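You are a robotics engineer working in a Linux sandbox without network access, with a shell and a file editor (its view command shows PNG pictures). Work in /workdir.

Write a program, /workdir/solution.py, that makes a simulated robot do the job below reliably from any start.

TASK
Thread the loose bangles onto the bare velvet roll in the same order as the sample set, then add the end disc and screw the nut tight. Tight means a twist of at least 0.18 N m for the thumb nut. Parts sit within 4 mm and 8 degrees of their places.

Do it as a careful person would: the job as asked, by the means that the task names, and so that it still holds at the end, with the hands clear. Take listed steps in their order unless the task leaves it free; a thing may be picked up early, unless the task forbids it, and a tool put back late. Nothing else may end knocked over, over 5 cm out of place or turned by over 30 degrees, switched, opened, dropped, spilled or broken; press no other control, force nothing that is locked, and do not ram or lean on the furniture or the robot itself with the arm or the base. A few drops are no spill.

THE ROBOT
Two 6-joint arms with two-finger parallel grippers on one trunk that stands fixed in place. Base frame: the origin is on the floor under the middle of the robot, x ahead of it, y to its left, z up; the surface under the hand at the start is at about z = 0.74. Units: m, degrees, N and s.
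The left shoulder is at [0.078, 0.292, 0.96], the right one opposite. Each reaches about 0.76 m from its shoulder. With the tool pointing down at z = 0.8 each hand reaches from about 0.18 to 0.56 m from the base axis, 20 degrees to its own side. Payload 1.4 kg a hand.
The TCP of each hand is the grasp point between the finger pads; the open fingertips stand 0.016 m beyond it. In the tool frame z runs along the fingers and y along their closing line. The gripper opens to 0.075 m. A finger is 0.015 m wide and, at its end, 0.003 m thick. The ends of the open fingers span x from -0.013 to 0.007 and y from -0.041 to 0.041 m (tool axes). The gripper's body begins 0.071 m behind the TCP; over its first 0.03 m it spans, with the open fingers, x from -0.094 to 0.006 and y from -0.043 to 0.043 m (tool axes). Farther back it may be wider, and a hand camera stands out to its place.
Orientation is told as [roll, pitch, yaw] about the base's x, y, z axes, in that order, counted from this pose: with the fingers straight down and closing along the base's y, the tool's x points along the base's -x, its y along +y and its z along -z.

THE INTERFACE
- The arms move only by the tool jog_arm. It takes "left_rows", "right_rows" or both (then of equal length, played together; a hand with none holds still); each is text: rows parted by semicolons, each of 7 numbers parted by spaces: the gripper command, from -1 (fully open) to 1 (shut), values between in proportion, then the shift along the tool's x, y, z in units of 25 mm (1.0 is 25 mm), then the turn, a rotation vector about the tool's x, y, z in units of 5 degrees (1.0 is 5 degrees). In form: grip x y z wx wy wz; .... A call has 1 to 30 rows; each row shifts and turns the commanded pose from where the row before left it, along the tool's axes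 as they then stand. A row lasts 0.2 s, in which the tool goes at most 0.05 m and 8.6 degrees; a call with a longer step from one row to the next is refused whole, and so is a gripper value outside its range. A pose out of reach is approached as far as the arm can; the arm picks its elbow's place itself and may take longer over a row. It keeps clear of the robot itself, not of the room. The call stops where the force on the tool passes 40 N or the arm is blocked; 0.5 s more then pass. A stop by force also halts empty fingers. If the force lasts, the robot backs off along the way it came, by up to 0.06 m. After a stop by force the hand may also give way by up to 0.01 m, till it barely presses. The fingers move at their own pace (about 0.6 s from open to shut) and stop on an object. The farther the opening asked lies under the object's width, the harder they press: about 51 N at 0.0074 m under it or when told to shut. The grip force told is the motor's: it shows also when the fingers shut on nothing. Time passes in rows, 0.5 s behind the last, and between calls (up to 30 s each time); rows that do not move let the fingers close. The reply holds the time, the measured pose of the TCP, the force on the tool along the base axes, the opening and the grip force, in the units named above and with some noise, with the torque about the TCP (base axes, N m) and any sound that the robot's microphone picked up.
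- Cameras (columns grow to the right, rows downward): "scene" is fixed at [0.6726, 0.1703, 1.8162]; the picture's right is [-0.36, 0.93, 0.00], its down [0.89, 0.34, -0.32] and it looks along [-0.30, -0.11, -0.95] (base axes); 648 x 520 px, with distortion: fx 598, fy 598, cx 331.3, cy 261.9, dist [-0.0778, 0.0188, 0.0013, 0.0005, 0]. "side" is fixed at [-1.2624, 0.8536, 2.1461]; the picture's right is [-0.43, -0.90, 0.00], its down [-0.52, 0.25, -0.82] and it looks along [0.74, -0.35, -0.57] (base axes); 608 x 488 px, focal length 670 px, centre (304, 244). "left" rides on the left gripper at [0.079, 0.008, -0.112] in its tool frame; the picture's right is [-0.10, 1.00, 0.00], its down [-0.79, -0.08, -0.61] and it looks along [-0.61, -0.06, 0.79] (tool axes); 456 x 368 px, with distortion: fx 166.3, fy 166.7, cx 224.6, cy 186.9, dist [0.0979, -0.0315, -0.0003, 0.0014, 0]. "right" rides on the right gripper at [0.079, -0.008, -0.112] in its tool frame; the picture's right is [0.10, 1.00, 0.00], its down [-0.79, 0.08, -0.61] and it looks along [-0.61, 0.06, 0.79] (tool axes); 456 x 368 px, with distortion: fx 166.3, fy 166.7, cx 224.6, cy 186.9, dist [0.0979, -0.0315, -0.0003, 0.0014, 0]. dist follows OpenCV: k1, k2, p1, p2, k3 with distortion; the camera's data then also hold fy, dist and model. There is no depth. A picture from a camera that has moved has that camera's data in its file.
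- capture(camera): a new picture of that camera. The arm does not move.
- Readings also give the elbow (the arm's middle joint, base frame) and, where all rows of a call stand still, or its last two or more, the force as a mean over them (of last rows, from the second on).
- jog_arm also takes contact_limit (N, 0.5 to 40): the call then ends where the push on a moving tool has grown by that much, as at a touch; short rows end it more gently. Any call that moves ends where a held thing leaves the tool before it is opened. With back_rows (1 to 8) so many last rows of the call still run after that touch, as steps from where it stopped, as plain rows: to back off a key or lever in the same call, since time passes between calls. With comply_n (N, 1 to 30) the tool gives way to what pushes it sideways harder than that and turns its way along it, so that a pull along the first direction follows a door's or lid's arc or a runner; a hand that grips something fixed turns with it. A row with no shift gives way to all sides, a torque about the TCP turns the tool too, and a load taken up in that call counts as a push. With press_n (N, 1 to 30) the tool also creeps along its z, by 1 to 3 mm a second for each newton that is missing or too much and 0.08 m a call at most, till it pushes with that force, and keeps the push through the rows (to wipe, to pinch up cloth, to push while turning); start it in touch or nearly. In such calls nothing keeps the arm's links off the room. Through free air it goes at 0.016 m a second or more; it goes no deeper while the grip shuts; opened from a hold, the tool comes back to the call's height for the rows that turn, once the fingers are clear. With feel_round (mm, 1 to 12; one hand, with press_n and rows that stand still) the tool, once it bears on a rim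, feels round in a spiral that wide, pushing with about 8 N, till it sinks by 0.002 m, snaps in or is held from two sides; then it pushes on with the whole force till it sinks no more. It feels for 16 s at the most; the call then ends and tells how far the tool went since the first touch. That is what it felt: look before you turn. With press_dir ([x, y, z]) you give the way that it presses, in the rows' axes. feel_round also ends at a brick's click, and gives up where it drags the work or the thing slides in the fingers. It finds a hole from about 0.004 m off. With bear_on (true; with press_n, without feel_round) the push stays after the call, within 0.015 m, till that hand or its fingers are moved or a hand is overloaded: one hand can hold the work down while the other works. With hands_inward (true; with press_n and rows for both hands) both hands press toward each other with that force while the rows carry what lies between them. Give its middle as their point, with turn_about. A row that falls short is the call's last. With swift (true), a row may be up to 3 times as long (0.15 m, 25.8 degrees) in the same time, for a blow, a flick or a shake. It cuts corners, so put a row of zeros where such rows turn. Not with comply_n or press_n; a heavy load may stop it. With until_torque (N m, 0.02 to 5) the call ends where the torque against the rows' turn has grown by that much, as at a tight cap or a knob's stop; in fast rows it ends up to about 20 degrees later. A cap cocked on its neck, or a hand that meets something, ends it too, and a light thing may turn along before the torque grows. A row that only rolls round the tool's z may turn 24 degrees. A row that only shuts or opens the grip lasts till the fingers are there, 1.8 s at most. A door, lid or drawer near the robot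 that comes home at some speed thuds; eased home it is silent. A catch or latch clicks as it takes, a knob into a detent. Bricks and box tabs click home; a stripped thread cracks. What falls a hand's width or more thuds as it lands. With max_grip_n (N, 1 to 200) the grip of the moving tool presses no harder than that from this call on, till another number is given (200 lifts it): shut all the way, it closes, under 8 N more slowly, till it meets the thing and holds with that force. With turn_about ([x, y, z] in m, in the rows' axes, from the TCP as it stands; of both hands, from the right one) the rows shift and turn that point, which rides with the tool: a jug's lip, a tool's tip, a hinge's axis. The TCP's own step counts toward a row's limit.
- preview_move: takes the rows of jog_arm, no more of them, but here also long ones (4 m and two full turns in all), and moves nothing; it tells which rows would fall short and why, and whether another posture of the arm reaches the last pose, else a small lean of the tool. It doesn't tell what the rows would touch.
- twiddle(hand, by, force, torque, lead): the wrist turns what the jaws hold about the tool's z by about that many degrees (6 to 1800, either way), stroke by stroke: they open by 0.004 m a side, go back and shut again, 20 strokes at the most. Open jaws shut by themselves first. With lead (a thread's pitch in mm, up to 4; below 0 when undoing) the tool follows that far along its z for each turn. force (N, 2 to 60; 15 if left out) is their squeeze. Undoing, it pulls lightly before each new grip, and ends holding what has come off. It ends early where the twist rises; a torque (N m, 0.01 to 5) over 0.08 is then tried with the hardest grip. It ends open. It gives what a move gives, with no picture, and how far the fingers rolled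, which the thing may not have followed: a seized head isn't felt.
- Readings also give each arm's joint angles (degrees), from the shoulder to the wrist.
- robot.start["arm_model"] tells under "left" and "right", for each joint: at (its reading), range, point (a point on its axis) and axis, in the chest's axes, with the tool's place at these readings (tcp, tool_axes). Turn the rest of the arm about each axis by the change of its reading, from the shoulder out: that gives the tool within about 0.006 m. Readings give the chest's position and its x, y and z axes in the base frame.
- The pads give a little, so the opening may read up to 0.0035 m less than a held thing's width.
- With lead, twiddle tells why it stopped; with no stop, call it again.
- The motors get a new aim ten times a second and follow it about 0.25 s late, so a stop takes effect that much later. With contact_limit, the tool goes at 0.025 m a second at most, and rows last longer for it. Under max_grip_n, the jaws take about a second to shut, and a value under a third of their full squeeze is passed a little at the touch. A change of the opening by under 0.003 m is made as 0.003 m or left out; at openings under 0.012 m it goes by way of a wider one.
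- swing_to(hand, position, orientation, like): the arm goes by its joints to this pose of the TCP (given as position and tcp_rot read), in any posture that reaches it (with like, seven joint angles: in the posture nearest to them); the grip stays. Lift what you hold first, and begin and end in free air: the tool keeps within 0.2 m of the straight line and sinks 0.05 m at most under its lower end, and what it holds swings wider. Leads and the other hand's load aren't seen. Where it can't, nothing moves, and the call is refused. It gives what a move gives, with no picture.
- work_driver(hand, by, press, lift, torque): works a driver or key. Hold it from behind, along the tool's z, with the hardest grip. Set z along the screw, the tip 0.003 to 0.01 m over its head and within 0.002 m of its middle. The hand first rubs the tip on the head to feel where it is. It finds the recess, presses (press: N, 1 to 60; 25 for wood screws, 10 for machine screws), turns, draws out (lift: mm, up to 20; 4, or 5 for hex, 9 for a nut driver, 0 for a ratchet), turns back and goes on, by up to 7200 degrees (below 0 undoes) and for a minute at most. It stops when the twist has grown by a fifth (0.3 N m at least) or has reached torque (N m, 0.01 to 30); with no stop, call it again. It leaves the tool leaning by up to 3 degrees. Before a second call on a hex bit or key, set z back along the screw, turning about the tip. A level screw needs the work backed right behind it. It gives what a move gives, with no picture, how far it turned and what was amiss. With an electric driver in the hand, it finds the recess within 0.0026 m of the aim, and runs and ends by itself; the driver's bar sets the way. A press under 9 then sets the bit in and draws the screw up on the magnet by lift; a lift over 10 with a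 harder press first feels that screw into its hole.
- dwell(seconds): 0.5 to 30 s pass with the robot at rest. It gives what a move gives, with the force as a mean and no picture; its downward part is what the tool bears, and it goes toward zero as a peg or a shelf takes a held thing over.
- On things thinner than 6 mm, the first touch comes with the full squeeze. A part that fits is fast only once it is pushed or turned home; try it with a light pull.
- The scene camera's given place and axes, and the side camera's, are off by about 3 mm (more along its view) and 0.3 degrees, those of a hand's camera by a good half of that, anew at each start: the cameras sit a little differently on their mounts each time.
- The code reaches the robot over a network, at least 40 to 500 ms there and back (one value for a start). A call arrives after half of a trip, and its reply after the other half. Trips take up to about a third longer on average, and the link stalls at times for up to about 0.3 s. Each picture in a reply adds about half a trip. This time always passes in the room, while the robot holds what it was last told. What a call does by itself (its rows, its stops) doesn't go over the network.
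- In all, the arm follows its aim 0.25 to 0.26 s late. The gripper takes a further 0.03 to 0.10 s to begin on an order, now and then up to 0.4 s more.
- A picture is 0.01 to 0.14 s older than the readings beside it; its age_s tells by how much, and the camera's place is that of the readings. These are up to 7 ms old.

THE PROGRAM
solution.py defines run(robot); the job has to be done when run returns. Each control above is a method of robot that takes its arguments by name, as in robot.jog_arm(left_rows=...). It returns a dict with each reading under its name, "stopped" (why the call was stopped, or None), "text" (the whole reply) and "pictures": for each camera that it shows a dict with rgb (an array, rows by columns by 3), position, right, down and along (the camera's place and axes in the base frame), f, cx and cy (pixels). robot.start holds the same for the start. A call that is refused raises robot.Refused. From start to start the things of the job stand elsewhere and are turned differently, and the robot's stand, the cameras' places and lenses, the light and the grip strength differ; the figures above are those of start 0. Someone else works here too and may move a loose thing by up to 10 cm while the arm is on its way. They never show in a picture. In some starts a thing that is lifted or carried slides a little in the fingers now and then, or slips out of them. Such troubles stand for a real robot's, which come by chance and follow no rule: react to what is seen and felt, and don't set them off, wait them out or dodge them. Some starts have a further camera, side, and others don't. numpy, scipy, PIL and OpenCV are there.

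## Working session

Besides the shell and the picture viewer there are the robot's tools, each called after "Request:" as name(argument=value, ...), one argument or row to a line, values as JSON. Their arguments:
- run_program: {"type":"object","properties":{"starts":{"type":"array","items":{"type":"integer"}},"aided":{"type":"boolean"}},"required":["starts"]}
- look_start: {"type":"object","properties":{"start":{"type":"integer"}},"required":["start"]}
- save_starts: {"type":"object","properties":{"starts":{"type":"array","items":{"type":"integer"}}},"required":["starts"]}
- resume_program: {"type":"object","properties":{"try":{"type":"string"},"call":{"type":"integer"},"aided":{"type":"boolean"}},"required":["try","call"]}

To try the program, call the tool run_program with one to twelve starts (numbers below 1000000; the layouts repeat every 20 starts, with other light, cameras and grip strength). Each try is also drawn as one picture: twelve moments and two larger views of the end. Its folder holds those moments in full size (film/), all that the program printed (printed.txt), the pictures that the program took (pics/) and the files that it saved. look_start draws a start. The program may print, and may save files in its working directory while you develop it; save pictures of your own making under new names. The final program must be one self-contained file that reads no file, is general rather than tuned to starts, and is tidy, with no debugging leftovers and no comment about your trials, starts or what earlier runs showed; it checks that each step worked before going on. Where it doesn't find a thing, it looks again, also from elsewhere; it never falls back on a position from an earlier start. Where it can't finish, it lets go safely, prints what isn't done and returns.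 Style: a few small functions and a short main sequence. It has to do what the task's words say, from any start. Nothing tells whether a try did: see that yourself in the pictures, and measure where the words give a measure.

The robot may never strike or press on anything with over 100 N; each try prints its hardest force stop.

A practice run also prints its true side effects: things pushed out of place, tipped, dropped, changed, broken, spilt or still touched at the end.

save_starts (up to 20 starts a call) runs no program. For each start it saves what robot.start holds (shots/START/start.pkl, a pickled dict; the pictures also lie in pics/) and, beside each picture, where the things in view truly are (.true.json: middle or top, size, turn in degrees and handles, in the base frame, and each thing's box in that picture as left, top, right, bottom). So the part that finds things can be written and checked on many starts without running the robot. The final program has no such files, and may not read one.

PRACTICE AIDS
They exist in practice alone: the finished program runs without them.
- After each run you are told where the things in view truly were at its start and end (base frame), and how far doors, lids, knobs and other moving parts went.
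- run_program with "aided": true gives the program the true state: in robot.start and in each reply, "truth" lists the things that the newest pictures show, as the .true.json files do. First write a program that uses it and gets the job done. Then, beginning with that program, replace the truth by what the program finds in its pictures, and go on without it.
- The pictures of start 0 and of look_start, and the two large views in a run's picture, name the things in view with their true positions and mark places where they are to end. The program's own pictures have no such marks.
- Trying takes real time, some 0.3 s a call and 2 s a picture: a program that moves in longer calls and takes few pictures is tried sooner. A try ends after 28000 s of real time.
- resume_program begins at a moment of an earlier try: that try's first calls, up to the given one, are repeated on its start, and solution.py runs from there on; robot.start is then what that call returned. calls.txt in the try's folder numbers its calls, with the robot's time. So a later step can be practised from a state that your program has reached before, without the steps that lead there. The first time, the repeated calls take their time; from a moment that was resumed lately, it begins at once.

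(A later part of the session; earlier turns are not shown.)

Request:
run_program(
  starts=[812,813,814,815,816,817,818,819,821,824,825,826],
  aided=true,
)

```text
start 812: the program ran to its end; ended at 2054 s after 1113 calls; force stops 0; side effects: none; picture: runs/033_start812/film.png
truly, at the start (base frame, m): bare bangle roll middle [0.468, 0.082, 0.841], turned 123.0 degrees; gold chain bangle middle [0.457, -0.084, 0.756], turned 15.0 degrees; teal silk bangle middle [0.456, 0.424, 0.746], turned -111.0 degrees; pearl bangle middle [0.511, -0.331, 0.754], turned 175.0 degrees; blue silk bangle middle [0.303, 0.098, 0.757], turned -114.0 degrees; green silk bangle middle [0.442, -0.184, 0.756], turned -90.0 degrees; broad ruby bangle middle [0.639, 0.281, 0.752], turned 12.0 degrees; green silk bangle middle [0.344, 0.389, 0.751], turned 127.0 degrees; blue silk bangle middle [0.342, -0.089, 0.757], turned -90.0 degrees; pearl bangle middle [0.444, 0.226, 0.756], turned -90.0 degrees; teal silk bangle middle [0.305, -0.224, 0.757], turned 91.0 degrees; gold chain bangle middle [0.311, 0.249, 0.756], turned 155.0 degrees; end disc middle [0.548, 0.306, 0.756], turned -104.0 degrees; thumb nut middle [0.361, -0.002, 0.761], turned 75.0 degrees; bangle set board middle [0.443, 0.021, 0.745], turned -90.0 degrees; sample bangle set middle [0.54, -0.195, 0.847], turned -90.0 degrees
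truly, at the end (base frame, m): bare bangle roll middle [0.47, 0.081, 0.841], turned 119.0 degrees; gold chain bangle middle [0.471, 0.081, 0.778], turned 32.0 degrees; teal silk bangle middle [0.47, 0.081, 0.789], turned -162.0 degrees; pearl bangle middle [0.47, 0.08, 0.876], turned -47.0 degrees; blue silk bangle middle [0.47, 0.081, 0.865], turned -94.0 degrees; green silk bangle middle [0.471, 0.081, 0.855], turned -94.0 degrees; broad ruby bangle middle [0.471, 0.081, 0.838], turned -18.0 degrees; green silk bangle middle [0.471, 0.081, 0.821], turned 72.0 degrees; blue silk bangle middle [0.469, 0.081, 0.81], turned -72.0 degrees; pearl bangle middle [0.469, 0.082, 0.799], turned -113.0 degrees; teal silk bangle middle [0.471, 0.081, 0.887], turned 124.0 degrees; gold chain bangle middle [0.47, 0.08, 0.898], turned 164.0 degrees; end disc middle [0.469, 0.082, 0.918], turned -137.0 degrees; thumb nut middle [0.47, 0.081, 0.933], turned 118.0 degrees

start 813: the program ran to its end; ended at 1922 s after 1051 calls; force stops 0; side effects: none; picture: runs/033_start813/film.png
truly, at the start (base frame, m): bare bangle roll middle [0.423, -0.085, 0.841], turned -91.0 degrees; gold chain bangle middle [0.278, -0.275, 0.756], turned 102.0 degrees; teal silk bangle middle [0.29, 0.225, 0.757], turned 83.0 degrees; pearl bangle middle [0.405, -0.424, 0.756], turned 126.0 degrees; blue silk bangle middle [0.296, 0.028, 0.757], turned -91.0 degrees; green silk bangle middle [0.389, -0.289, 0.756], turned -91.0 degrees; broad ruby bangle middle [0.476, 0.048, 0.763], turned 84.0 degrees; green silk bangle middle [0.38, 0.325, 0.745], turned -28.0 degrees; blue silk bangle middle [0.248, -0.137, 0.757], turned -82.0 degrees; pearl bangle middle [0.397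, 0.121, 0.756], turned -91.0 degrees; teal silk bangle middle [0.249, -0.42, 0.754], turned 166.0 degrees; gold chain bangle middle [0.311, 0.125, 0.756], turned -118.0 degrees; end disc middle [0.499, 0.214, 0.756], turned -91.0 degrees; thumb nut middle [0.324, -0.036, 0.761], turned -82.0 degrees; bangle set board middle [0.393, -0.084, 0.745], turned -91.0 degrees; sample bangle set middle [0.488, -0.301, 0.847], turned -91.0 degrees
truly, at the end (base frame, m): bare bangle roll middle [0.422, -0.086, 0.841], turned -93.0 degrees; gold chain bangle middle [0.422, -0.085, 0.898], turned 65.0 degrees; teal silk bangle middle [0.421, -0.086, 0.789], turned 38.0 degrees; pearl bangle middle [0.422, -0.085, 0.799], turned -180.0 degrees; blue silk bangle middle [0.422, -0.085, 0.81], turned -116.0 degrees; green silk bangle middle [0.422, -0.085, 0.855], turned -51.0 degrees; broad ruby bangle middle [0.421, -0.086, 0.838], turned 82.0 degrees; green silk bangle middle [0.422, -0.085, 0.821], turned -30.0 degrees; blue silk bangle middle [0.422, -0.086, 0.865], turned -44.0 degrees; pearl bangle middle [0.422, -0.086, 0.876], turned -111.0 degrees; teal silk bangle middle [0.423, -0.085, 0.887], turned 156.0 degrees; gold chain bangle middle [0.422, -0.086, 0.778], turned -137.0 degrees; end disc middle [0.422, -0.086, 0.918], turned -127.0 degrees; thumb nut middle [0.422, -0.086, 0.933], turned -144.0 degrees; sample bangle set middle [0.487, -0.302, 0.847], turned -91.0 degrees

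start 814: the program ran to its end; ended at 2286 s after 1186 calls; force stops 0; side effects: none; picture: runs/033_start814/film.png
truly, at the start (base frame, m): bare bangle roll middle [0.423, -0.057, 0.841], turned -136.0 degrees; gold chain bangle middle [0.266, -0.104, 0.756], turned 86.0 degrees; teal silk bangle middle [0.411, 0.258, 0.757], turned 99.0 degrees; pearl bangle middle [0.457, -0.4, 0.756], turned -158.0 degrees; blue silk bangle middle [0.244, -0.012, 0.756], turned 8.0 degrees; green silk bangle middle [0.305, -0.376, 0.756], turned -89.0 degrees; broad ruby bangle middle [0.54, 0.138, 0.763], turned -113.0 degrees; green silk bangle middle [0.282, 0.266, 0.756], turned 92.0 degrees; blue silk bangle middle [0.318, -0.187, 0.757], turned 0.0 degrees; pearl bangle middle [0.407, 0.118, 0.756], turned 5.0 degrees; teal silk bangle middle [0.257, -0.281, 0.757], turned -3.0 degrees; gold chain bangle middle [0.279, 0.112, 0.756], turned 1.0 degrees; end disc middle [0.495, 0.225, 0.756], turned -90.0 degrees; thumb nut middle [0.409, -0.166, 0.761], turned -96.0 degrees; bangle set board middle [0.395, -0.075, 0.745], turned -90.0 degrees; sample bangle set middle [0.494, -0.29, 0.847], turned -90.0 degrees
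truly, at the end (base frame, m): bare bangle roll middle [0.425, -0.052, 0.841], turned -144.0 degrees; gold chain bangle middle [0.425, -0.052, 0.898], turned 26.0 degrees; teal silk bangle middle [0.425, -0.052, 0.789], turned 57.0 degrees; pearl bangle middle [0.425, -0.052, 0.876], turned 168.0 degrees; blue silk bangle middle [0.425, -0.052, 0.865], turned -17.0 degrees; green silk bangle middle [0.425, -0.052, 0.821], turned -16.0 degrees; broad ruby bangle middle [0.424, -0.052, 0.838], turned -145.0 degrees; green silk bangle middle [0.425, -0.052, 0.855], turned 42.0 degrees; blue silk bangle middle [0.425, -0.051, 0.81], turned -9.0 degrees; pearl bangle middle [0.426, -0.052, 0.799], turned -18.0 degrees; teal silk bangle middle [0.425, -0.052, 0.887], turned -39.0 degrees; gold chain bangle middle [0.424, -0.052, 0.778], turned -29.0 degrees; end disc middle [0.425, -0.052, 0.918], turned -131.0 degrees; thumb nut middle [0.425, -0.052, 0.933], turned -133.0 degrees; sample bangle set middle [0.494, -0.29, 0.847], turned -90.0 degrees

start 815: the program ran to its end; ended at 2007 s after 1163 calls; force stops 0; side effects: none; picture: runs/033_start815/film.png
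truly, at the start (base frame, m): bare bangle roll middle [0.362, -0.08, 0.841], turned 96.0 degrees; gold chain bangle middle [0.387, -0.231, 0.756], turned 17.0 degrees; teal silk bangle middle [0.348, 0.163, 0.757], turned -176.0 degrees; pearl bangle middle [0.358, -0.471, 0.756], turned 29.0 degrees; blue silk bangle middle [0.227, -0.059, 0.757], turned 15.0 degrees; green silk bangle middle [0.345, -0.33, 0.756], turned -90.0 degrees; broad ruby bangle middle [0.476, -0.033, 0.763], turned -176.0 degrees; green silk bangle middle [0.247, 0.274, 0.745], turned -52.0 degrees; blue silk bangle middle [0.26, -0.222, 0.757], turned -81.0 degrees; pearl bangle middle [0.477, 0.181, 0.756], turned 125.0 degrees; teal silk bangle middle [0.209, -0.484, 0.753], turned 127.0 degrees; gold chain bangle middle [0.245, 0.08, 0.756], turned -90.0 degrees; end disc middle [0.368, 0.277, 0.745], turned -104.0 degrees; thumb nut middle [0.271, -0.154, 0.761], turned -21.0 degrees; bangle set board middle [0.345, -0.125, 0.745], turned -90.0 degrees; sample bangle set middle [0.444, -0.34, 0.847], turned -90.0 degrees
truly, at the end (base frame, m): bare bangle roll middle [0.359, -0.078, 0.841], turned 89.0 degrees; gold chain bangle middle [0.358, -0.077, 0.778], turned 11.0 degrees; teal silk bangle middle [0.36, -0.078, 0.789], turned 148.0 degrees; pearl bangle middle [0.358, -0.078, 0.799], turned 86.0 degrees; blue silk bangle middle [0.358, -0.078, 0.865], turned -94.0 degrees; green silk bangle middle [0.358, -0.078, 0.821], turned -53.0 degrees; broad ruby bangle middle [0.359, -0.078, 0.838], turned 151.0 degrees; green silk bangle middle [0.359, -0.078, 0.855], turned -41.0 degrees; blue silk bangle middle [0.359, -0.077, 0.81], turned -135.0 degrees; pearl bangle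 middle [0.358, -0.078, 0.876], turned 82.0 degrees; teal silk bangle middle [0.359, -0.077, 0.887], turned -106.0 degrees; gold chain bangle middle [0.359, -0.078, 0.898], turned 165.0 degrees; end disc middle [0.358, -0.078, 0.918], turned -158.0 degrees; thumb nut middle [0.359, -0.078, 0.933], turned 19.0 degrees; sample bangle set middle [0.443, -0.34, 0.847], turned -90.0 degrees

start 816: the program ran to its end; ended at 2248 s after 1094 calls; force stops 0; side effects: none; picture: runs/033_start816/film.png
truly, at the start (base frame, m): bare bangle roll middle [0.49, -0.037, 0.841], turned -150.0 degrees; gold chain bangle middle [0.345, -0.18, 0.756], turned -90.0 degrees; teal silk bangle middle [0.404, 0.424, 0.746], turned -72.0 degrees; pearl bangle middle [0.479, -0.326, 0.755], turned -44.0 degrees; blue silk bangle middle [0.471, 0.131, 0.757], turned -155.0 degrees; green silk bangle middle [0.445, -0.18, 0.756], turned -90.0 degrees; broad ruby bangle middle [0.607, 0.148, 0.759], turned 5.0 degrees; green silk bangle middle [0.323, 0.335, 0.756], turned 94.0 degrees; blue silk bangle middle [0.345, -0.085, 0.757], turned -90.0 degrees; pearl bangle middle [0.446, 0.27, 0.756], turned 0.0 degrees; teal silk bangle middle [0.324, -0.32, 0.757], turned 18.0 degrees; gold chain bangle middle [0.328, 0.191, 0.756], turned -139.0 degrees; end disc middle [0.535, 0.376, 0.755], turned -10.0 degrees; thumb nut middle [0.373, 0.044, 0.761], turned -149.0 degrees; bangle set board middle [0.445, 0.025, 0.745], turned -90.0 degrees; sample bangle set middle [0.544, -0.19, 0.847], turned -90.0 degrees
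truly, at the end (base frame, m): bare bangle roll middle [0.482, -0.041, 0.841], turned 178.0 degrees; gold chain bangle middle [0.481, -0.041, 0.778], turned -109.0 degrees; teal silk bangle middle [0.481, -0.042, 0.887], turned 159.0 degrees; pearl bangle middle [0.481, -0.041, 0.799], turned -34.0 degrees; blue silk bangle middle [0.481, -0.042, 0.865], turned 154.0 degrees; green silk bangle middle [0.481, -0.041, 0.855], turned -73.0 degrees; broad ruby bangle middle [0.481, -0.042, 0.838], turned -52.0 degrees; green silk bangle middle [0.481, -0.041, 0.821], turned -23.0 degrees; blue silk bangle middle [0.482, -0.041, 0.81], turned -129.0 degrees; pearl bangle middle [0.481, -0.042, 0.876], turned -63.0 degrees; teal silk bangle middle [0.482, -0.042, 0.789], turned 68.0 degrees; gold chain bangle middle [0.481, -0.042, 0.898], turned 158.0 degrees; end disc middle [0.481, -0.042, 0.918], turned -171.0 degrees; thumb nut middle [0.482, -0.041, 0.933], turned 170.0 degrees

start 817: the program ran to its end; ended at 2728 s after 970 calls; force stops 0; side effects: none; picture: runs/033_start817/film.png
truly, at the start (base frame, m): bare bangle roll middle [0.38, -0.081, 0.841], turned -90.0 degrees; gold chain bangle middle [0.302, -0.317, 0.756], turned 86.0 degrees; teal silk bangle middle [0.434, 0.329, 0.746], turned 122.0 degrees; pearl bangle middle [0.365, -0.45, 0.751], turned -21.0 degrees; blue silk bangle middle [0.199, 0.018, 0.756], turned -173.0 degrees; green silk bangle middle [0.371, -0.191, 0.756], turned -10.0 degrees; broad ruby bangle middle [0.492, 0.138, 0.763], turned -93.0 degrees; green silk bangle middle [0.255, 0.296, 0.75], turned 89.0 degrees; blue silk bangle middle [0.234, -0.186, 0.757], turned -179.0 degrees;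 pearl bangle middle [0.368, 0.038, 0.756], turned 6.0 degrees; teal silk bangle middle [0.263, -0.414, 0.757], turned 55.0 degrees; gold chain bangle middle [0.21, 0.112, 0.756], turned 146.0 degrees; end disc middle [0.449, 0.219, 0.756], turned -90.0 degrees; thumb nut middle [0.25, -0.05, 0.761], turned -26.0 degrees; sample bangle set middle [0.45, -0.296, 0.847], turned -90.0 degrees; bangle set board middle [0.35, -0.081, 0.745], turned -90.0 degrees
truly, at the end (base frame, m): bare bangle roll middle [0.38, -0.081, 0.841], turned -90.0 degrees; gold chain bangle middle [0.381, -0.08, 0.778], turned 162.0 degrees; teal silk bangle middle [0.434, 0.329, 0.746], turned 122.0 degrees; pearl bangle middle [0.365, -0.45, 0.751], turned -21.0 degrees; blue silk bangle middle [0.199, 0.018, 0.756], turned -173.0 degrees; green silk bangle middle [0.38, -0.081, 0.821], turned 74.0 degrees; broad ruby bangle middle [0.38, -0.081, 0.838], turned -121.0 degrees; green silk bangle middle [0.381, -0.081, 0.855], turned 111.0 degrees; blue silk bangle middle [0.38, -0.081, 0.81], turned 145.0 degrees; pearl bangle middle [0.381, -0.081, 0.799], turned -4.0 degrees; teal silk bangle middle [0.38, -0.081, 0.789], turned 155.0 degrees; gold chain bangle middle [0.21, 0.112, 0.756], turned 146.0 degrees; end disc middle [0.449, 0.219, 0.756], turned -90.0 degrees; thumb nut middle [0.25, -0.05, 0.761], turned -26.0 degrees; sample bangle set middle [0.45, -0.296, 0.847], turned -90.0 degrees

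start 818: the program ran to its end; ended at 2123 s after 1086 calls; force stops 0; side effects: none; picture: runs/033_start818/film.png
truly, at the start (base frame, m): bare bangle roll middle [0.433, 0.083, 0.841], turned -89.0 degrees; gold chain bangle middle [0.277, -0.129, 0.756], turned -76.0 degrees; teal silk bangle middle [0.456, 0.346, 0.757], turned 152.0 degrees; pearl bangle middle [0.435, -0.291, 0.75], turned -53.0 degrees; blue silk bangle middle [0.302, 0.191, 0.757], turned -89.0 degrees; green silk bangle middle [0.407, -0.122, 0.756], turned -89.0 degrees; broad ruby bangle middle [0.558, 0.075, 0.761], turned -168.0 degrees; green silk bangle middle [0.491, 0.459, 0.75], turned 118.0 degrees; blue silk bangle middle [0.342, -0.029, 0.757], turned 95.0 degrees; pearl bangle middle [0.44, 0.209, 0.756], turned -161.0 degrees; teal silk bangle middle [0.303, -0.272, 0.756], turned -13.0 degrees; gold chain bangle middle [0.345, 0.282, 0.756], turned -162.0 degrees; end disc middle [0.396, 0.47, 0.745], turned 6.0 degrees; thumb nut middle [0.317, 0.115, 0.761], turned -135.0 degrees; sample bangle set middle [0.506, -0.13, 0.847], turned -89.0 degrees; bangle set board middle [0.403, 0.083, 0.745], turned -89.0 degrees
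truly, at the end (base frame, m): bare bangle roll middle [0.427, 0.089, 0.841], turned -100.0 degrees; gold chain bangle middle [0.427, 0.088, 0.898], turned -43.0 degrees; teal silk bangle middle [0.428, 0.089, 0.789], turned 101.0 degrees; pearl bangle middle [0.427, 0.088, 0.876], turned -18.0 degrees; blue silk bangle middle [0.426, 0.089, 0.865], turned -79.0 degrees; green silk bangle middle [0.427, 0.088, 0.855], turned -51.0 degrees; broad ruby bangle middle [0.427, 0.089, 0.838], turned -171.0 degrees; green silk bangle middle [0.427, 0.089, 0.821], turned 54.0 degrees; blue silk bangle middle [0.426, 0.089, 0.81], turned 98.0 degrees; pearl bangle middle [0.427, 0.088, 0.799], turned 178.0 degrees; teal silk bangle middle [0.427, 0.088, 0.887], turned 111.0 degrees; gold chain bangle middle [0.427, 0.088, 0.778], turned 157.0 degrees; end disc middle [0.427, 0.09, 0.918], turned 5.0 degrees; thumb nut middle [0.427, 0.089, 0.933], turned -113.0 degrees

start 819: the program ran to its end; ended at 2828 s after 1271 calls; force stops 0; side effects: none; picture: runs/033_start819/film.png
truly, at the start (base frame, m): bare bangle roll middle [0.396, 0.103, 0.841], turned 135.0 degrees; gold chain bangle middle [0.205, -0.148, 0.756], turned 90.0 degrees; teal silk bangle middle [0.389, 0.474, 0.746], turned -173.0 degrees; pearl bangle middle [0.341, -0.325, 0.745], turned -76.0 degrees; blue silk bangle middle [0.245, 0.185, 0.757], turned -90.0 degrees; green silk bangle middle [0.222, -0.047, 0.756], turned -88.0 degrees; broad ruby bangle middle [0.507, 0.255, 0.759], turned -20.0 degrees; green silk bangle middle [0.27, 0.48, 0.745], turned 9.0 degrees; blue silk bangle middle [0.399, -0.023, 0.757], turned -82.0 degrees; pearl bangle middle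 [0.325, 0.287, 0.756], turned 75.0 degrees; teal silk bangle middle [0.208, -0.284, 0.753], turned 167.0 degrees; gold chain bangle middle [0.216, 0.356, 0.756], turned -2.0 degrees; end disc middle [0.445, 0.375, 0.756], turned -90.0 degrees; thumb nut middle [0.269, 0.071, 0.761], turned 74.0 degrees; sample bangle set middle [0.444, -0.14, 0.847], turned -90.0 degrees; bangle set board middle [0.345, 0.075, 0.745], turned -90.0 degrees
truly, at the end (base frame, m): bare bangle roll middle [0.398, 0.097, 0.841], turned 120.0 degrees; gold chain bangle middle [0.398, 0.098, 0.898], turned -5.0 degrees; teal silk bangle middle [0.398, 0.097, 0.789], turned 117.0 degrees; pearl bangle middle [0.397, 0.097, 0.876], turned -3.0 degrees; blue silk bangle middle [0.398, 0.097, 0.81], turned -69.0 degrees; green silk bangle middle [0.398, 0.097, 0.855], turned 163.0 degrees; broad ruby bangle middle [0.398, 0.097, 0.838], turned -68.0 degrees; green silk bangle middle [0.397, 0.098, 0.821], turned -112.0 degrees; blue silk bangle middle [0.398, 0.097, 0.865], turned -133.0 degrees; pearl bangle middle [0.397, 0.098, 0.799], turned 38.0 degrees; teal silk bangle middle [0.398, 0.098, 0.887], turned 126.0 degrees; gold chain bangle middle [0.397, 0.098, 0.778], turned -123.0 degrees; end disc middle [0.398, 0.097, 0.918], turned -149.0 degrees; thumb nut middle [0.398, 0.097, 0.933], turned 110.0 degrees

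start 821: the program ran to its end; ended at 2143 s after 1280 calls; force stops 0; side effects: none; picture: runs/033_start821/film.png
truly, at the start (base frame, m): bare bangle roll middle [0.397, 0.064, 0.841], turned -113.0 degrees; gold chain bangle middle [0.212, -0.189, 0.756], turned 35.0 degrees; teal silk bangle middle [0.357, 0.311, 0.757], turned -91.0 degrees; pearl bangle middle [0.335, -0.355, 0.751], turned -168.0 degrees; blue silk bangle middle [0.214, 0.1, 0.757], turned -89.0 degrees; green silk bangle middle [0.206, 0.009, 0.756], turned -179.0 degrees; broad ruby bangle middle [0.506, 0.214, 0.762], turned 28.0 degrees; green silk bangle middle [0.44, 0.422, 0.745], turned -100.0 degrees; blue silk bangle middle [0.329, -0.155, 0.757], turned -74.0 degrees; pearl bangle middle [0.355, 0.216, 0.756], turned -91.0 degrees; teal silk bangle middle [0.213, -0.286, 0.757], turned 0.0 degrees; gold chain bangle middle [0.212, 0.237, 0.756], turned 70.0 degrees; end disc middle [0.34, 0.424, 0.745], turned -73.0 degrees; thumb nut middle [0.278, -0.007, 0.761], turned -74.0 degrees; sample bangle set middle [0.446, -0.206, 0.847], turned -91.0 degrees; bangle set board middle [0.351, 0.011, 0.745], turned -91.0 degrees
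truly, at the end (base frame, m): bare bangle roll middle [0.398, 0.065, 0.841], turned -115.0 degrees; gold chain bangle middle [0.398, 0.065, 0.898], turned 1.0 degrees; teal silk bangle middle [0.398, 0.065, 0.789], turned -132.0 degrees; pearl bangle middle [0.399, 0.065, 0.876], turned -101.0 degrees; blue silk bangle middle [0.399, 0.065, 0.865], turned 166.0 degrees; green silk bangle middle [0.399, 0.065, 0.855], turned 55.0 degrees; broad ruby bangle middle [0.399, 0.066, 0.838], turned 3.0 degrees; green silk bangle middle [0.398, 0.066, 0.821], turned -160.0 degrees; blue silk bangle middle [0.399, 0.065, 0.81], turned -80.0 degrees; pearl bangle middle [0.398, 0.065, 0.799], turned -110.0 degrees; teal silk bangle middle [0.398, 0.066, 0.887], turned 39.0 degrees; gold chain bangle middle [0.398, 0.064, 0.778], turned -54.0 degrees; end disc middle [0.398, 0.066, 0.918], turned -135.0 degrees; thumb nut middle [0.398, 0.065, 0.933], turned -28.0 degrees

start 824: the program ran to its end; ended at 2025 s after 1118 calls; force stops 0; side effects: none; picture: runs/033_start824/film.png
truly, at the start (base frame, m): bare bangle roll middle [0.375, 0.075, 0.841], turned -90.0 degrees; gold chain bangle middle [0.236, -0.128, 0.756], turned -177.0 degrees; teal silk bangle middle [0.347, 0.416, 0.757], turned -86.0 degrees; pearl bangle middle [0.407, -0.291, 0.752], turned -95.0 degrees; blue silk bangle middle [0.302, 0.194, 0.757], turned 3.0 degrees; green silk bangle middle [0.203, 0.047, 0.756], turned -88.0 degrees; broad ruby bangle middle [0.445, 0.244, 0.763], turned 119.0 degrees; green silk bangle middle [0.232, 0.472, 0.745], turned -109.0 degrees; blue silk bangle middle [0.245, -0.035, 0.757], turned -90.0 degrees; pearl bangle middle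 [0.325, 0.306, 0.756], turned -169.0 degrees; teal silk bangle middle [0.207, -0.222, 0.757], turned -55.0 degrees; gold chain bangle middle [0.245, 0.28, 0.756], turned -90.0 degrees; end disc middle [0.443, 0.473, 0.745], turned 92.0 degrees; thumb nut middle [0.318, -0.018, 0.761], turned 65.0 degrees; sample bangle set middle [0.444, -0.14, 0.847], turned -90.0 degrees; bangle set board middle [0.345, 0.075, 0.745], turned -90.0 degrees
truly, at the end (base frame, m): bare bangle roll middle [0.368, 0.079, 0.841], turned -104.0 degrees; gold chain bangle middle [0.369, 0.079, 0.898], turned 62.0 degrees; teal silk bangle middle [0.368, 0.078, 0.789], turned -166.0 degrees; pearl bangle middle [0.369, 0.079, 0.876], turned -63.0 degrees; blue silk bangle middle [0.369, 0.079, 0.81], turned -2.0 degrees; green silk bangle middle [0.369, 0.079, 0.855], turned -97.0 degrees; broad ruby bangle middle [0.369, 0.078, 0.838], turned 77.0 degrees; green silk bangle middle [0.368, 0.078, 0.821], turned -153.0 degrees; blue silk bangle middle [0.368, 0.078, 0.865], turned -71.0 degrees; pearl bangle middle [0.369, 0.079, 0.799], turned 105.0 degrees; teal silk bangle middle [0.369, 0.078, 0.887], turned 40.0 degrees; gold chain bangle middle [0.368, 0.079, 0.778], turned -91.0 degrees; end disc middle [0.368, 0.08, 0.918], turned 16.0 degrees; thumb nut middle [0.368, 0.079, 0.933], turned 104.0 degrees

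start 825: the program ran to its end; ended at 2682 s after 1267 calls; force stops 0; side effects: none; picture: runs/033_start825/film.png
truly, at the start (base frame, m): bare bangle roll middle [0.369, -0.036, 0.841], turned 47.0 degrees; gold chain bangle middle [0.207, -0.211, 0.756], turned -1.0 degrees; teal silk bangle middle [0.249, 0.422, 0.746], turned 94.0 degrees; pearl bangle middle [0.336, -0.329, 0.756], turned -59.0 degrees; blue silk bangle middle [0.23, 0.127, 0.757], turned -90.0 degrees; green silk bangle middle [0.308, -0.21, 0.756], turned -180.0 degrees; broad ruby bangle middle [0.488, 0.113, 0.76], turned 174.0 degrees; green silk bangle middle [0.378, 0.294, 0.756], turned -110.0 degrees; blue silk bangle middle [0.231, -0.093, 0.757], turned -90.0 degrees; pearl bangle middle [0.315, 0.144, 0.756], turned -20.0 degrees; teal silk bangle middle [0.224, -0.309, 0.757], turned -24.0 degrees; gold chain bangle middle [0.216, 0.225, 0.756], turned -11.0 degrees; end disc middle [0.399, 0.421, 0.745], turned 175.0 degrees; thumb nut middle [0.231, 0.017, 0.761], turned -90.0 degrees; bangle set board middle [0.331, 0.017, 0.745], turned -90.0 degrees; sample bangle set middle [0.431, -0.197, 0.847], turned -90.0 degrees
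truly, at the end (base frame, m): bare bangle roll middle [0.367, -0.035, 0.841], turned 44.0 degrees; gold chain bangle middle [0.367, -0.035, 0.778], turned 96.0 degrees; teal silk bangle middle [0.367, -0.035, 0.789], turned 95.0 degrees; pearl bangle middle [0.367, -0.036, 0.876], turned -13.0 degrees; blue silk bangle middle [0.367, -0.035, 0.865], turned 29.0 degrees; green silk bangle middle [0.366, -0.036, 0.855], turned -174.0 degrees; broad ruby bangle middle [0.368, -0.036, 0.838], turned 123.0 degrees; green silk bangle middle [0.368, -0.036, 0.821], turned -163.0 degrees; blue silk bangle middle [0.367, -0.035, 0.81], turned -61.0 degrees; pearl bangle middle [0.368, -0.035, 0.799], turned -40.0 degrees; teal silk bangle middle [0.366, -0.035, 0.887], turned 75.0 degrees; gold chain bangle middle [0.366, -0.035, 0.898], turned 23.0 degrees; end disc middle [0.367, -0.035, 0.918], turned 105.0 degrees; thumb nut middle [0.367, -0.035, 0.933], turned -35.0 degrees

start 826: the program ran to its end; ended at 2099 s after 1124 calls; force stops 0; side effects: none; picture: runs/033_start826/film.png
truly, at the start (base frame, m): bare bangle roll middle [0.381, -0.059, 0.841], turned -135.0 degrees; gold chain bangle middle [0.264, -0.206, 0.756], turned -91.0 degrees; teal silk bangle middle [0.365, 0.368, 0.746], turned -130.0 degrees; pearl bangle middle [0.386, -0.385, 0.751], turned -121.0 degrees; blue silk bangle middle [0.219, 0.053, 0.757], turned 163.0 degrees; green silk bangle middle [0.343, -0.219, 0.756], turned -89.0 degrees; broad ruby bangle middle [0.498, 0.152, 0.76], turned 44.0 degrees; green silk bangle middle [0.323, 0.261, 0.756], turned -135.0 degrees; blue silk bangle middle [0.205, -0.079, 0.757], turned -81.0 degrees;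 pearl bangle middle [0.326, 0.127, 0.756], turned 159.0 degrees; teal silk bangle middle [0.244, -0.315, 0.757], turned -89.0 degrees; gold chain bangle middle [0.236, 0.19, 0.756], turned -89.0 degrees; end disc middle [0.438, 0.278, 0.756], turned 12.0 degrees; thumb nut middle [0.24, -0.015, 0.761], turned -89.0 degrees; sample bangle set middle [0.442, -0.227, 0.847], turned -89.0 degrees; bangle set board middle [0.34, -0.014, 0.745], turned -89.0 degrees
truly, at the end (base frame, m): bare bangle roll middle [0.385, -0.069, 0.841], turned -150.0 degrees; gold chain bangle middle [0.385, -0.069, 0.778], turned -85.0 degrees; teal silk bangle middle [0.385, -0.069, 0.887], turned 81.0 degrees; pearl bangle middle [0.384, -0.069, 0.876], turned -16.0 degrees; blue silk bangle middle [0.384, -0.069, 0.81], turned 59.0 degrees; green silk bangle middle [0.384, -0.07, 0.855], turned -55.0 degrees; broad ruby bangle middle [0.385, -0.069, 0.838], turned -40.0 degrees; green silk bangle middle [0.385, -0.069, 0.821], turned -175.0 degrees; blue silk bangle middle [0.384, -0.07, 0.865], turned -85.0 degrees; pearl bangle middle [0.385, -0.069, 0.799], turned 128.0 degrees; teal silk bangle middle [0.384, -0.069, 0.789], turned -115.0 degrees; gold chain bangle middle [0.384, -0.069, 0.898], turned -139.0 degrees; end disc middle [0.384, -0.069, 0.918], turned -49.0 degrees; thumb nut middle [0.385, -0.069, 0.933], turned -122.0 degrees; sample bangle set middle [0.442, -0.228, 0.847], turned -89.0 degrees
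```

```bash
cd /workdir && python3 dev/s4.py 033 | sed -e 's/<<LEFT[^>]*>>//g' | cut -c1-1100
```

```text
812: | go@165  (-0.5,+0.9) ON | te@263  (-0.5,+0.9) ON | pe@341  (-0.5,+0.9) ON | bl@421  (-0.9,-0.5) ON | gr@526  (+0.0,+0.0) ON | ru@616 (-1.4,+0.4) ON[+0.1 q0.3] | gr@700 (+0.4,+1.4) ON | bl@784 (-0.5,+0.9) ON | pe@859  setdown  (-0.9,+1.8) ON | te@1054  (-0.5,+0.9) 137/0[+0.1 q0.8] | go@1130  (-0.5,+0.9) 147/0[+0.5 q0.6] | di@1238 (-1.4,+0.4) | nu@1319 (+0.0,+0.0) tight after 5.7 turns <<The set is threaded and the nut is tight. @223>>
813: | go@171  (+0.0,+0.0) ON | te@249  (-0.5,-0.9) ON | pe@342  (+0.9,-0.5) ON | bl@427  (+0.9,-0.5) ON | gr@497  (+0.7,+0.7) ON | ru@603  (+0.0,+0.0) ON | gr@688  (+0.0,+0.0) ON | bl@765  (+0.0,+0.0) ON | pe@862  (+0.0,+0.0) ON | te@939  (+0.0,+0.0) 137/0[+0.2 q0.8] | go@1030  (+0.9,-0.5) 147/0[+0.5 q0.7] | di@1122 (+0.7,+0.7) | nu@1210 (+0.0,+0.0) tight after 6.0 turns <<The set is threaded and the nut is tight. @222>>
814: | go@171  (+0.0,+0.0) ON | te@257  (-0.7,+0.7) ON | pe@352  (+0.0,+0.0) ON | bl@443  (+0.0,+0.0) ON | gr@523  (+0.0,+0.0) ON | ru@610  setdown (-1.4,-0.3) ON | gr@763 (+0.0,+0.0) ON | bl@846  setdown  setdown  (+0.0,+0.0) ON | pe@1110 <<the pearl part is not in the fingers @146>>  (+0.0,+0.0) ON | te@1257  (+0.0,+0.0) 137/0[+0.3 q0.8] | go@1376 (+0.0,+0.0) 147/0[+0.4 q0.7] | di@1467 (+0.0,+0.0) | nu@1558 (+0.0,+0.0) tight after 6.0 turns <<The set is threaded and the nut is tight. @243>>
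815: | go@165  (+0.0,+0.0) ON | te@253  (+0.0,+0.0) ON | pe@334  (+0.0,+0.0) ON | bl@418 (+0.8,-0.6) ON | gr@499 (-0.6,-0.8) ON | ru@582  (-1.4,-0.2) 153/19[-0.2 q0.6] Nl ON | gr@732  (+0.0,+0.0) ON | bl@819  (-0.6,-0.8) ON | pe@914  (+0.0,+0.0) ON | te@998  (-0.6,-0.8) 137/0[+0.2 q0.8] | go@1104  (+0.8,-0.6) 147/0[+0.5 q0.8] | di@1218 (+0.8,-0.6) | nu@1308 (-1.4,-0.2) tight after 6.0 turns <<The set is threaded and the nut is tight. @247>>
816: | go@173 (-0.3,+1.4) ON | te@274  (+0.0,+0.0) ON | pe@367  (+0.8,-0.5) ON | bl@457 (-0.8,+0.5) ON | gr@541  (-0.8,-0.6) ON | ru@635  (-0.8,-0.6) ON | gr@732  (-0.8,+0.5) ON | bl@816 (-0.5,-0.8) ON | pe@905  (+0.6,-0.8) ON | te@996  (+0.0,+0.0) 137/0[+0.2 q0.8] | go@1108   (+0.0,+0.0) 147/0[+0.5 q0.7] | di@1209 (+0.0,+0.0) | nu@1333 (+0.0,+0.0) tight after 5.7 turns <<The set is threaded and the nut is tight. @221>>
817: | go@187  (+0.8,-0.6) ON | te@301 (+0.0,+0.0) ON | pe@400  (+0.8,-0.6) ON | bl@495 <<the blue part is not in the fingers @64>> (+0.0,+0.0) ON | gr@631  (+0.0,+0.0) ON | ru@719  (+0.0,+0.0) ON[+0.1 q0.3] | gr@813 <<the green part is not in the fingers @108>>  (+0.0,+0.0) ON | bl@972 REMAP <<no blue part is found within reach @140>> REMAP <<no blue part is found within reach @157>> REMAP <<no blue part is found within reach @174>> REMAP <<no blue part is found within reach @192>> REMAP <<no blue part is found within reach @209>> REMAP <<no blue part is found within reach @226>> REMAP <<no blue part is found within reach @244>> REMAP <<no blue part is found within reach @261>> REMAP <<no blue part is found within reach @278>> <<Not finished: the blue part does not get onto the roll. On t @278>>
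818: | go@184  (-0.5,+0.9) ON | te@259 (+0.9,+0.5) ON | pe@342  (+0.9,+0.5) ON | bl@429 (+0.9,+0.5) 146/14[-0.4 q0.7] Nl ON | gr@578 (+0.0,+0.0) ON | ru@673 (-0.5,+0.9) ON | gr@749 (+0.7,-0.7) ON | bl@827 (+0.9,+0.5) ON | pe@912 (+0.0,+0.0) ON | te@999  (+0.7,+0.7) 137/0[+0.2 q0.8] | go@1099 (+0.0,+0.0) 147/0[+0.5 q0.6] Nl 147/0[+0.4 q0.7] | di@1252 <<the hand does not get to the disc part @183>> (-0.9,-0.5) | nu@1370 (+0.0,+0.0) tight after 5.7 turns <<The set is threaded and the nut is tight. @232>>
819: | go@188  (+0.0,+0.0) ON[+0.5 q0.5] | te@275  (+0.0,+0.0) ON | pe@377 (+0.0,+0.0) ON | bl@466 <<the blue part is not in the fingers @62>> (+0.0,+0.0) ON | gr@608  (-0.9,-0.5) ON | ru@723 (+0.0,+0.0) ON | gr@820 (+0.0,+0.0) ON | bl@914 <<the blue part is not in the fingers @121>> (+0.0,+0.0) ON | pe@1079  (+0.0,+0.0) ON | te@1194  setdown REMAP setdown (+0.0,+0.0) 137/0[+0.5 q0.8] | go@1711 setdown  (-0.9,-0.5) 147/0[+0.4 q0.7] | di@1874 (-0.9,-0.5) | nu@1967 (+0.0,+0.0) tight after 6.0 turns <<The set is threaded and the nut is tight. @264>>
821: | go@150 (-1.4,+0.0) 146/18[-0.5 q0.7] Nl 147/26[-0.5 q0.7] Nl 147/25[-0.5 q0.6] Nl ON | te@438  (+0.0,+0.0) ON | pe@509  (+0.0,+0.0) ON | bl@578  (+0.0,+0.0) ON | gr@652  (+0.0,+0.0) ON | ru@721  (-1.4,+0.3) 152/13[-0.2 q0.7] Nr ON | gr@867  (-1.4,+0.0) ON | bl@941  (+0.0,+0.0) ON | pe@1018  (+0.0,+0.0) ON | te@1150  setdown  (+0.6,-0.8) 137/0[+0.5 q0.8] | go@1301 setdown  (-0.6,+0.8) 147/0[+0.5 q0.7] | di@1444 (-0.8,-0.6) | nu@1520 (+0.0,+0.0) tight after 6.0 turns <<The set is threaded and the nut is tight. @277>>
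824: | go@189 (-0.6,+0.8) ON | te@270  (+0.0,+0.0) ON | pe@349  (+0.0,+0.0) ON | bl@434  (+0.0,+0.0) ON | gr@512  (+0.0,+0.0) ON | ru@608 (+0.0,+0.0) ON | gr@675 <<the green part is not where it was @98>> <<the green part is not where it was @101>>  setdown  (+0.8,+0.6) ON | bl@859 (+0.0,+0.0) ON | pe@937  (-1.4,+0.2) ON | te@1023  setdown (-0.8,-0.6) 137/0[+0.4 q0.8] | go@1173  (-0.8,-0.6) 147/0[+0.5 q0.8] | di@1257 (-0.8,-0.6) | nu@1340 (+0.0,+0.0) tight after 5.7 turns <<The set is threaded and the nut is tight. @229>>
825: | go@179 (-0.6,+0.8) ON | te@292  (+0.7,-0.7) ON | pe@391  (+0.0,+0.0) ON | bl@484 <<the blue part is not in the fingers @66>> <<the blue part is not in the fingers @72>> ON[-0.3 q0.2] ON[-0.3 q0.2] ON[-0.3 q0.3]  (-0.9,-0.3) ON | gr@752  (+0.7,-0.7) 146/19[-0.3 q0.7] Nl ON | ru@900  (-0.7,-0.7) ON[+0.1 q0.3] | gr@977 (-2.0,-0.9) 147/18[-0.5 q0.7] Nl ON | bl@1120 REMAP  (-0.8,-0.6) ON | pe@1424 (+1.4,+0.1) ON | te@1532  (+0.0,+0.0) 137/0[+0.4 q0.7] | go@1623 setdown  (+0.8,-0.6) 147/0[+0.5 q0.7] | di@1798 (+0.0,+0.0) | nu@1885 (+0.0,+0.0) tight after 6.0 turns <<The set is threaded and the nut is tight. @278>>
826: | go@168  (+0.0,+0.0) ON | te@246 <<the hand does not get to the teal part @35>>  (+0.0,+0.0) ON | pe@367  (+0.0,+0.0) ON | bl@445 (+0.0,+0.0) ON | gr@522  (+0.8,-0.7) ON | ru@627  (+0.0,+0.0) ON | gr@730  (+0.2,-1.4) ON | bl@810 setdown (+0.2,-1.4) ON | pe@966 <<the pearl part is not in the fingers @144>> (+0.0,+0.0) ON | te@1089 (+0.0,+0.0) 137/0[+0.1 q0.8] | go@1173 (-2.7,-0.9) 152/9[+0.4 q0.8] | di@1267 (+0.0,+0.0) | nu@1355 (+0.0,+0.0) tight after 6.0 turns <<The set is threaded and the nut is tight. @235>>
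```

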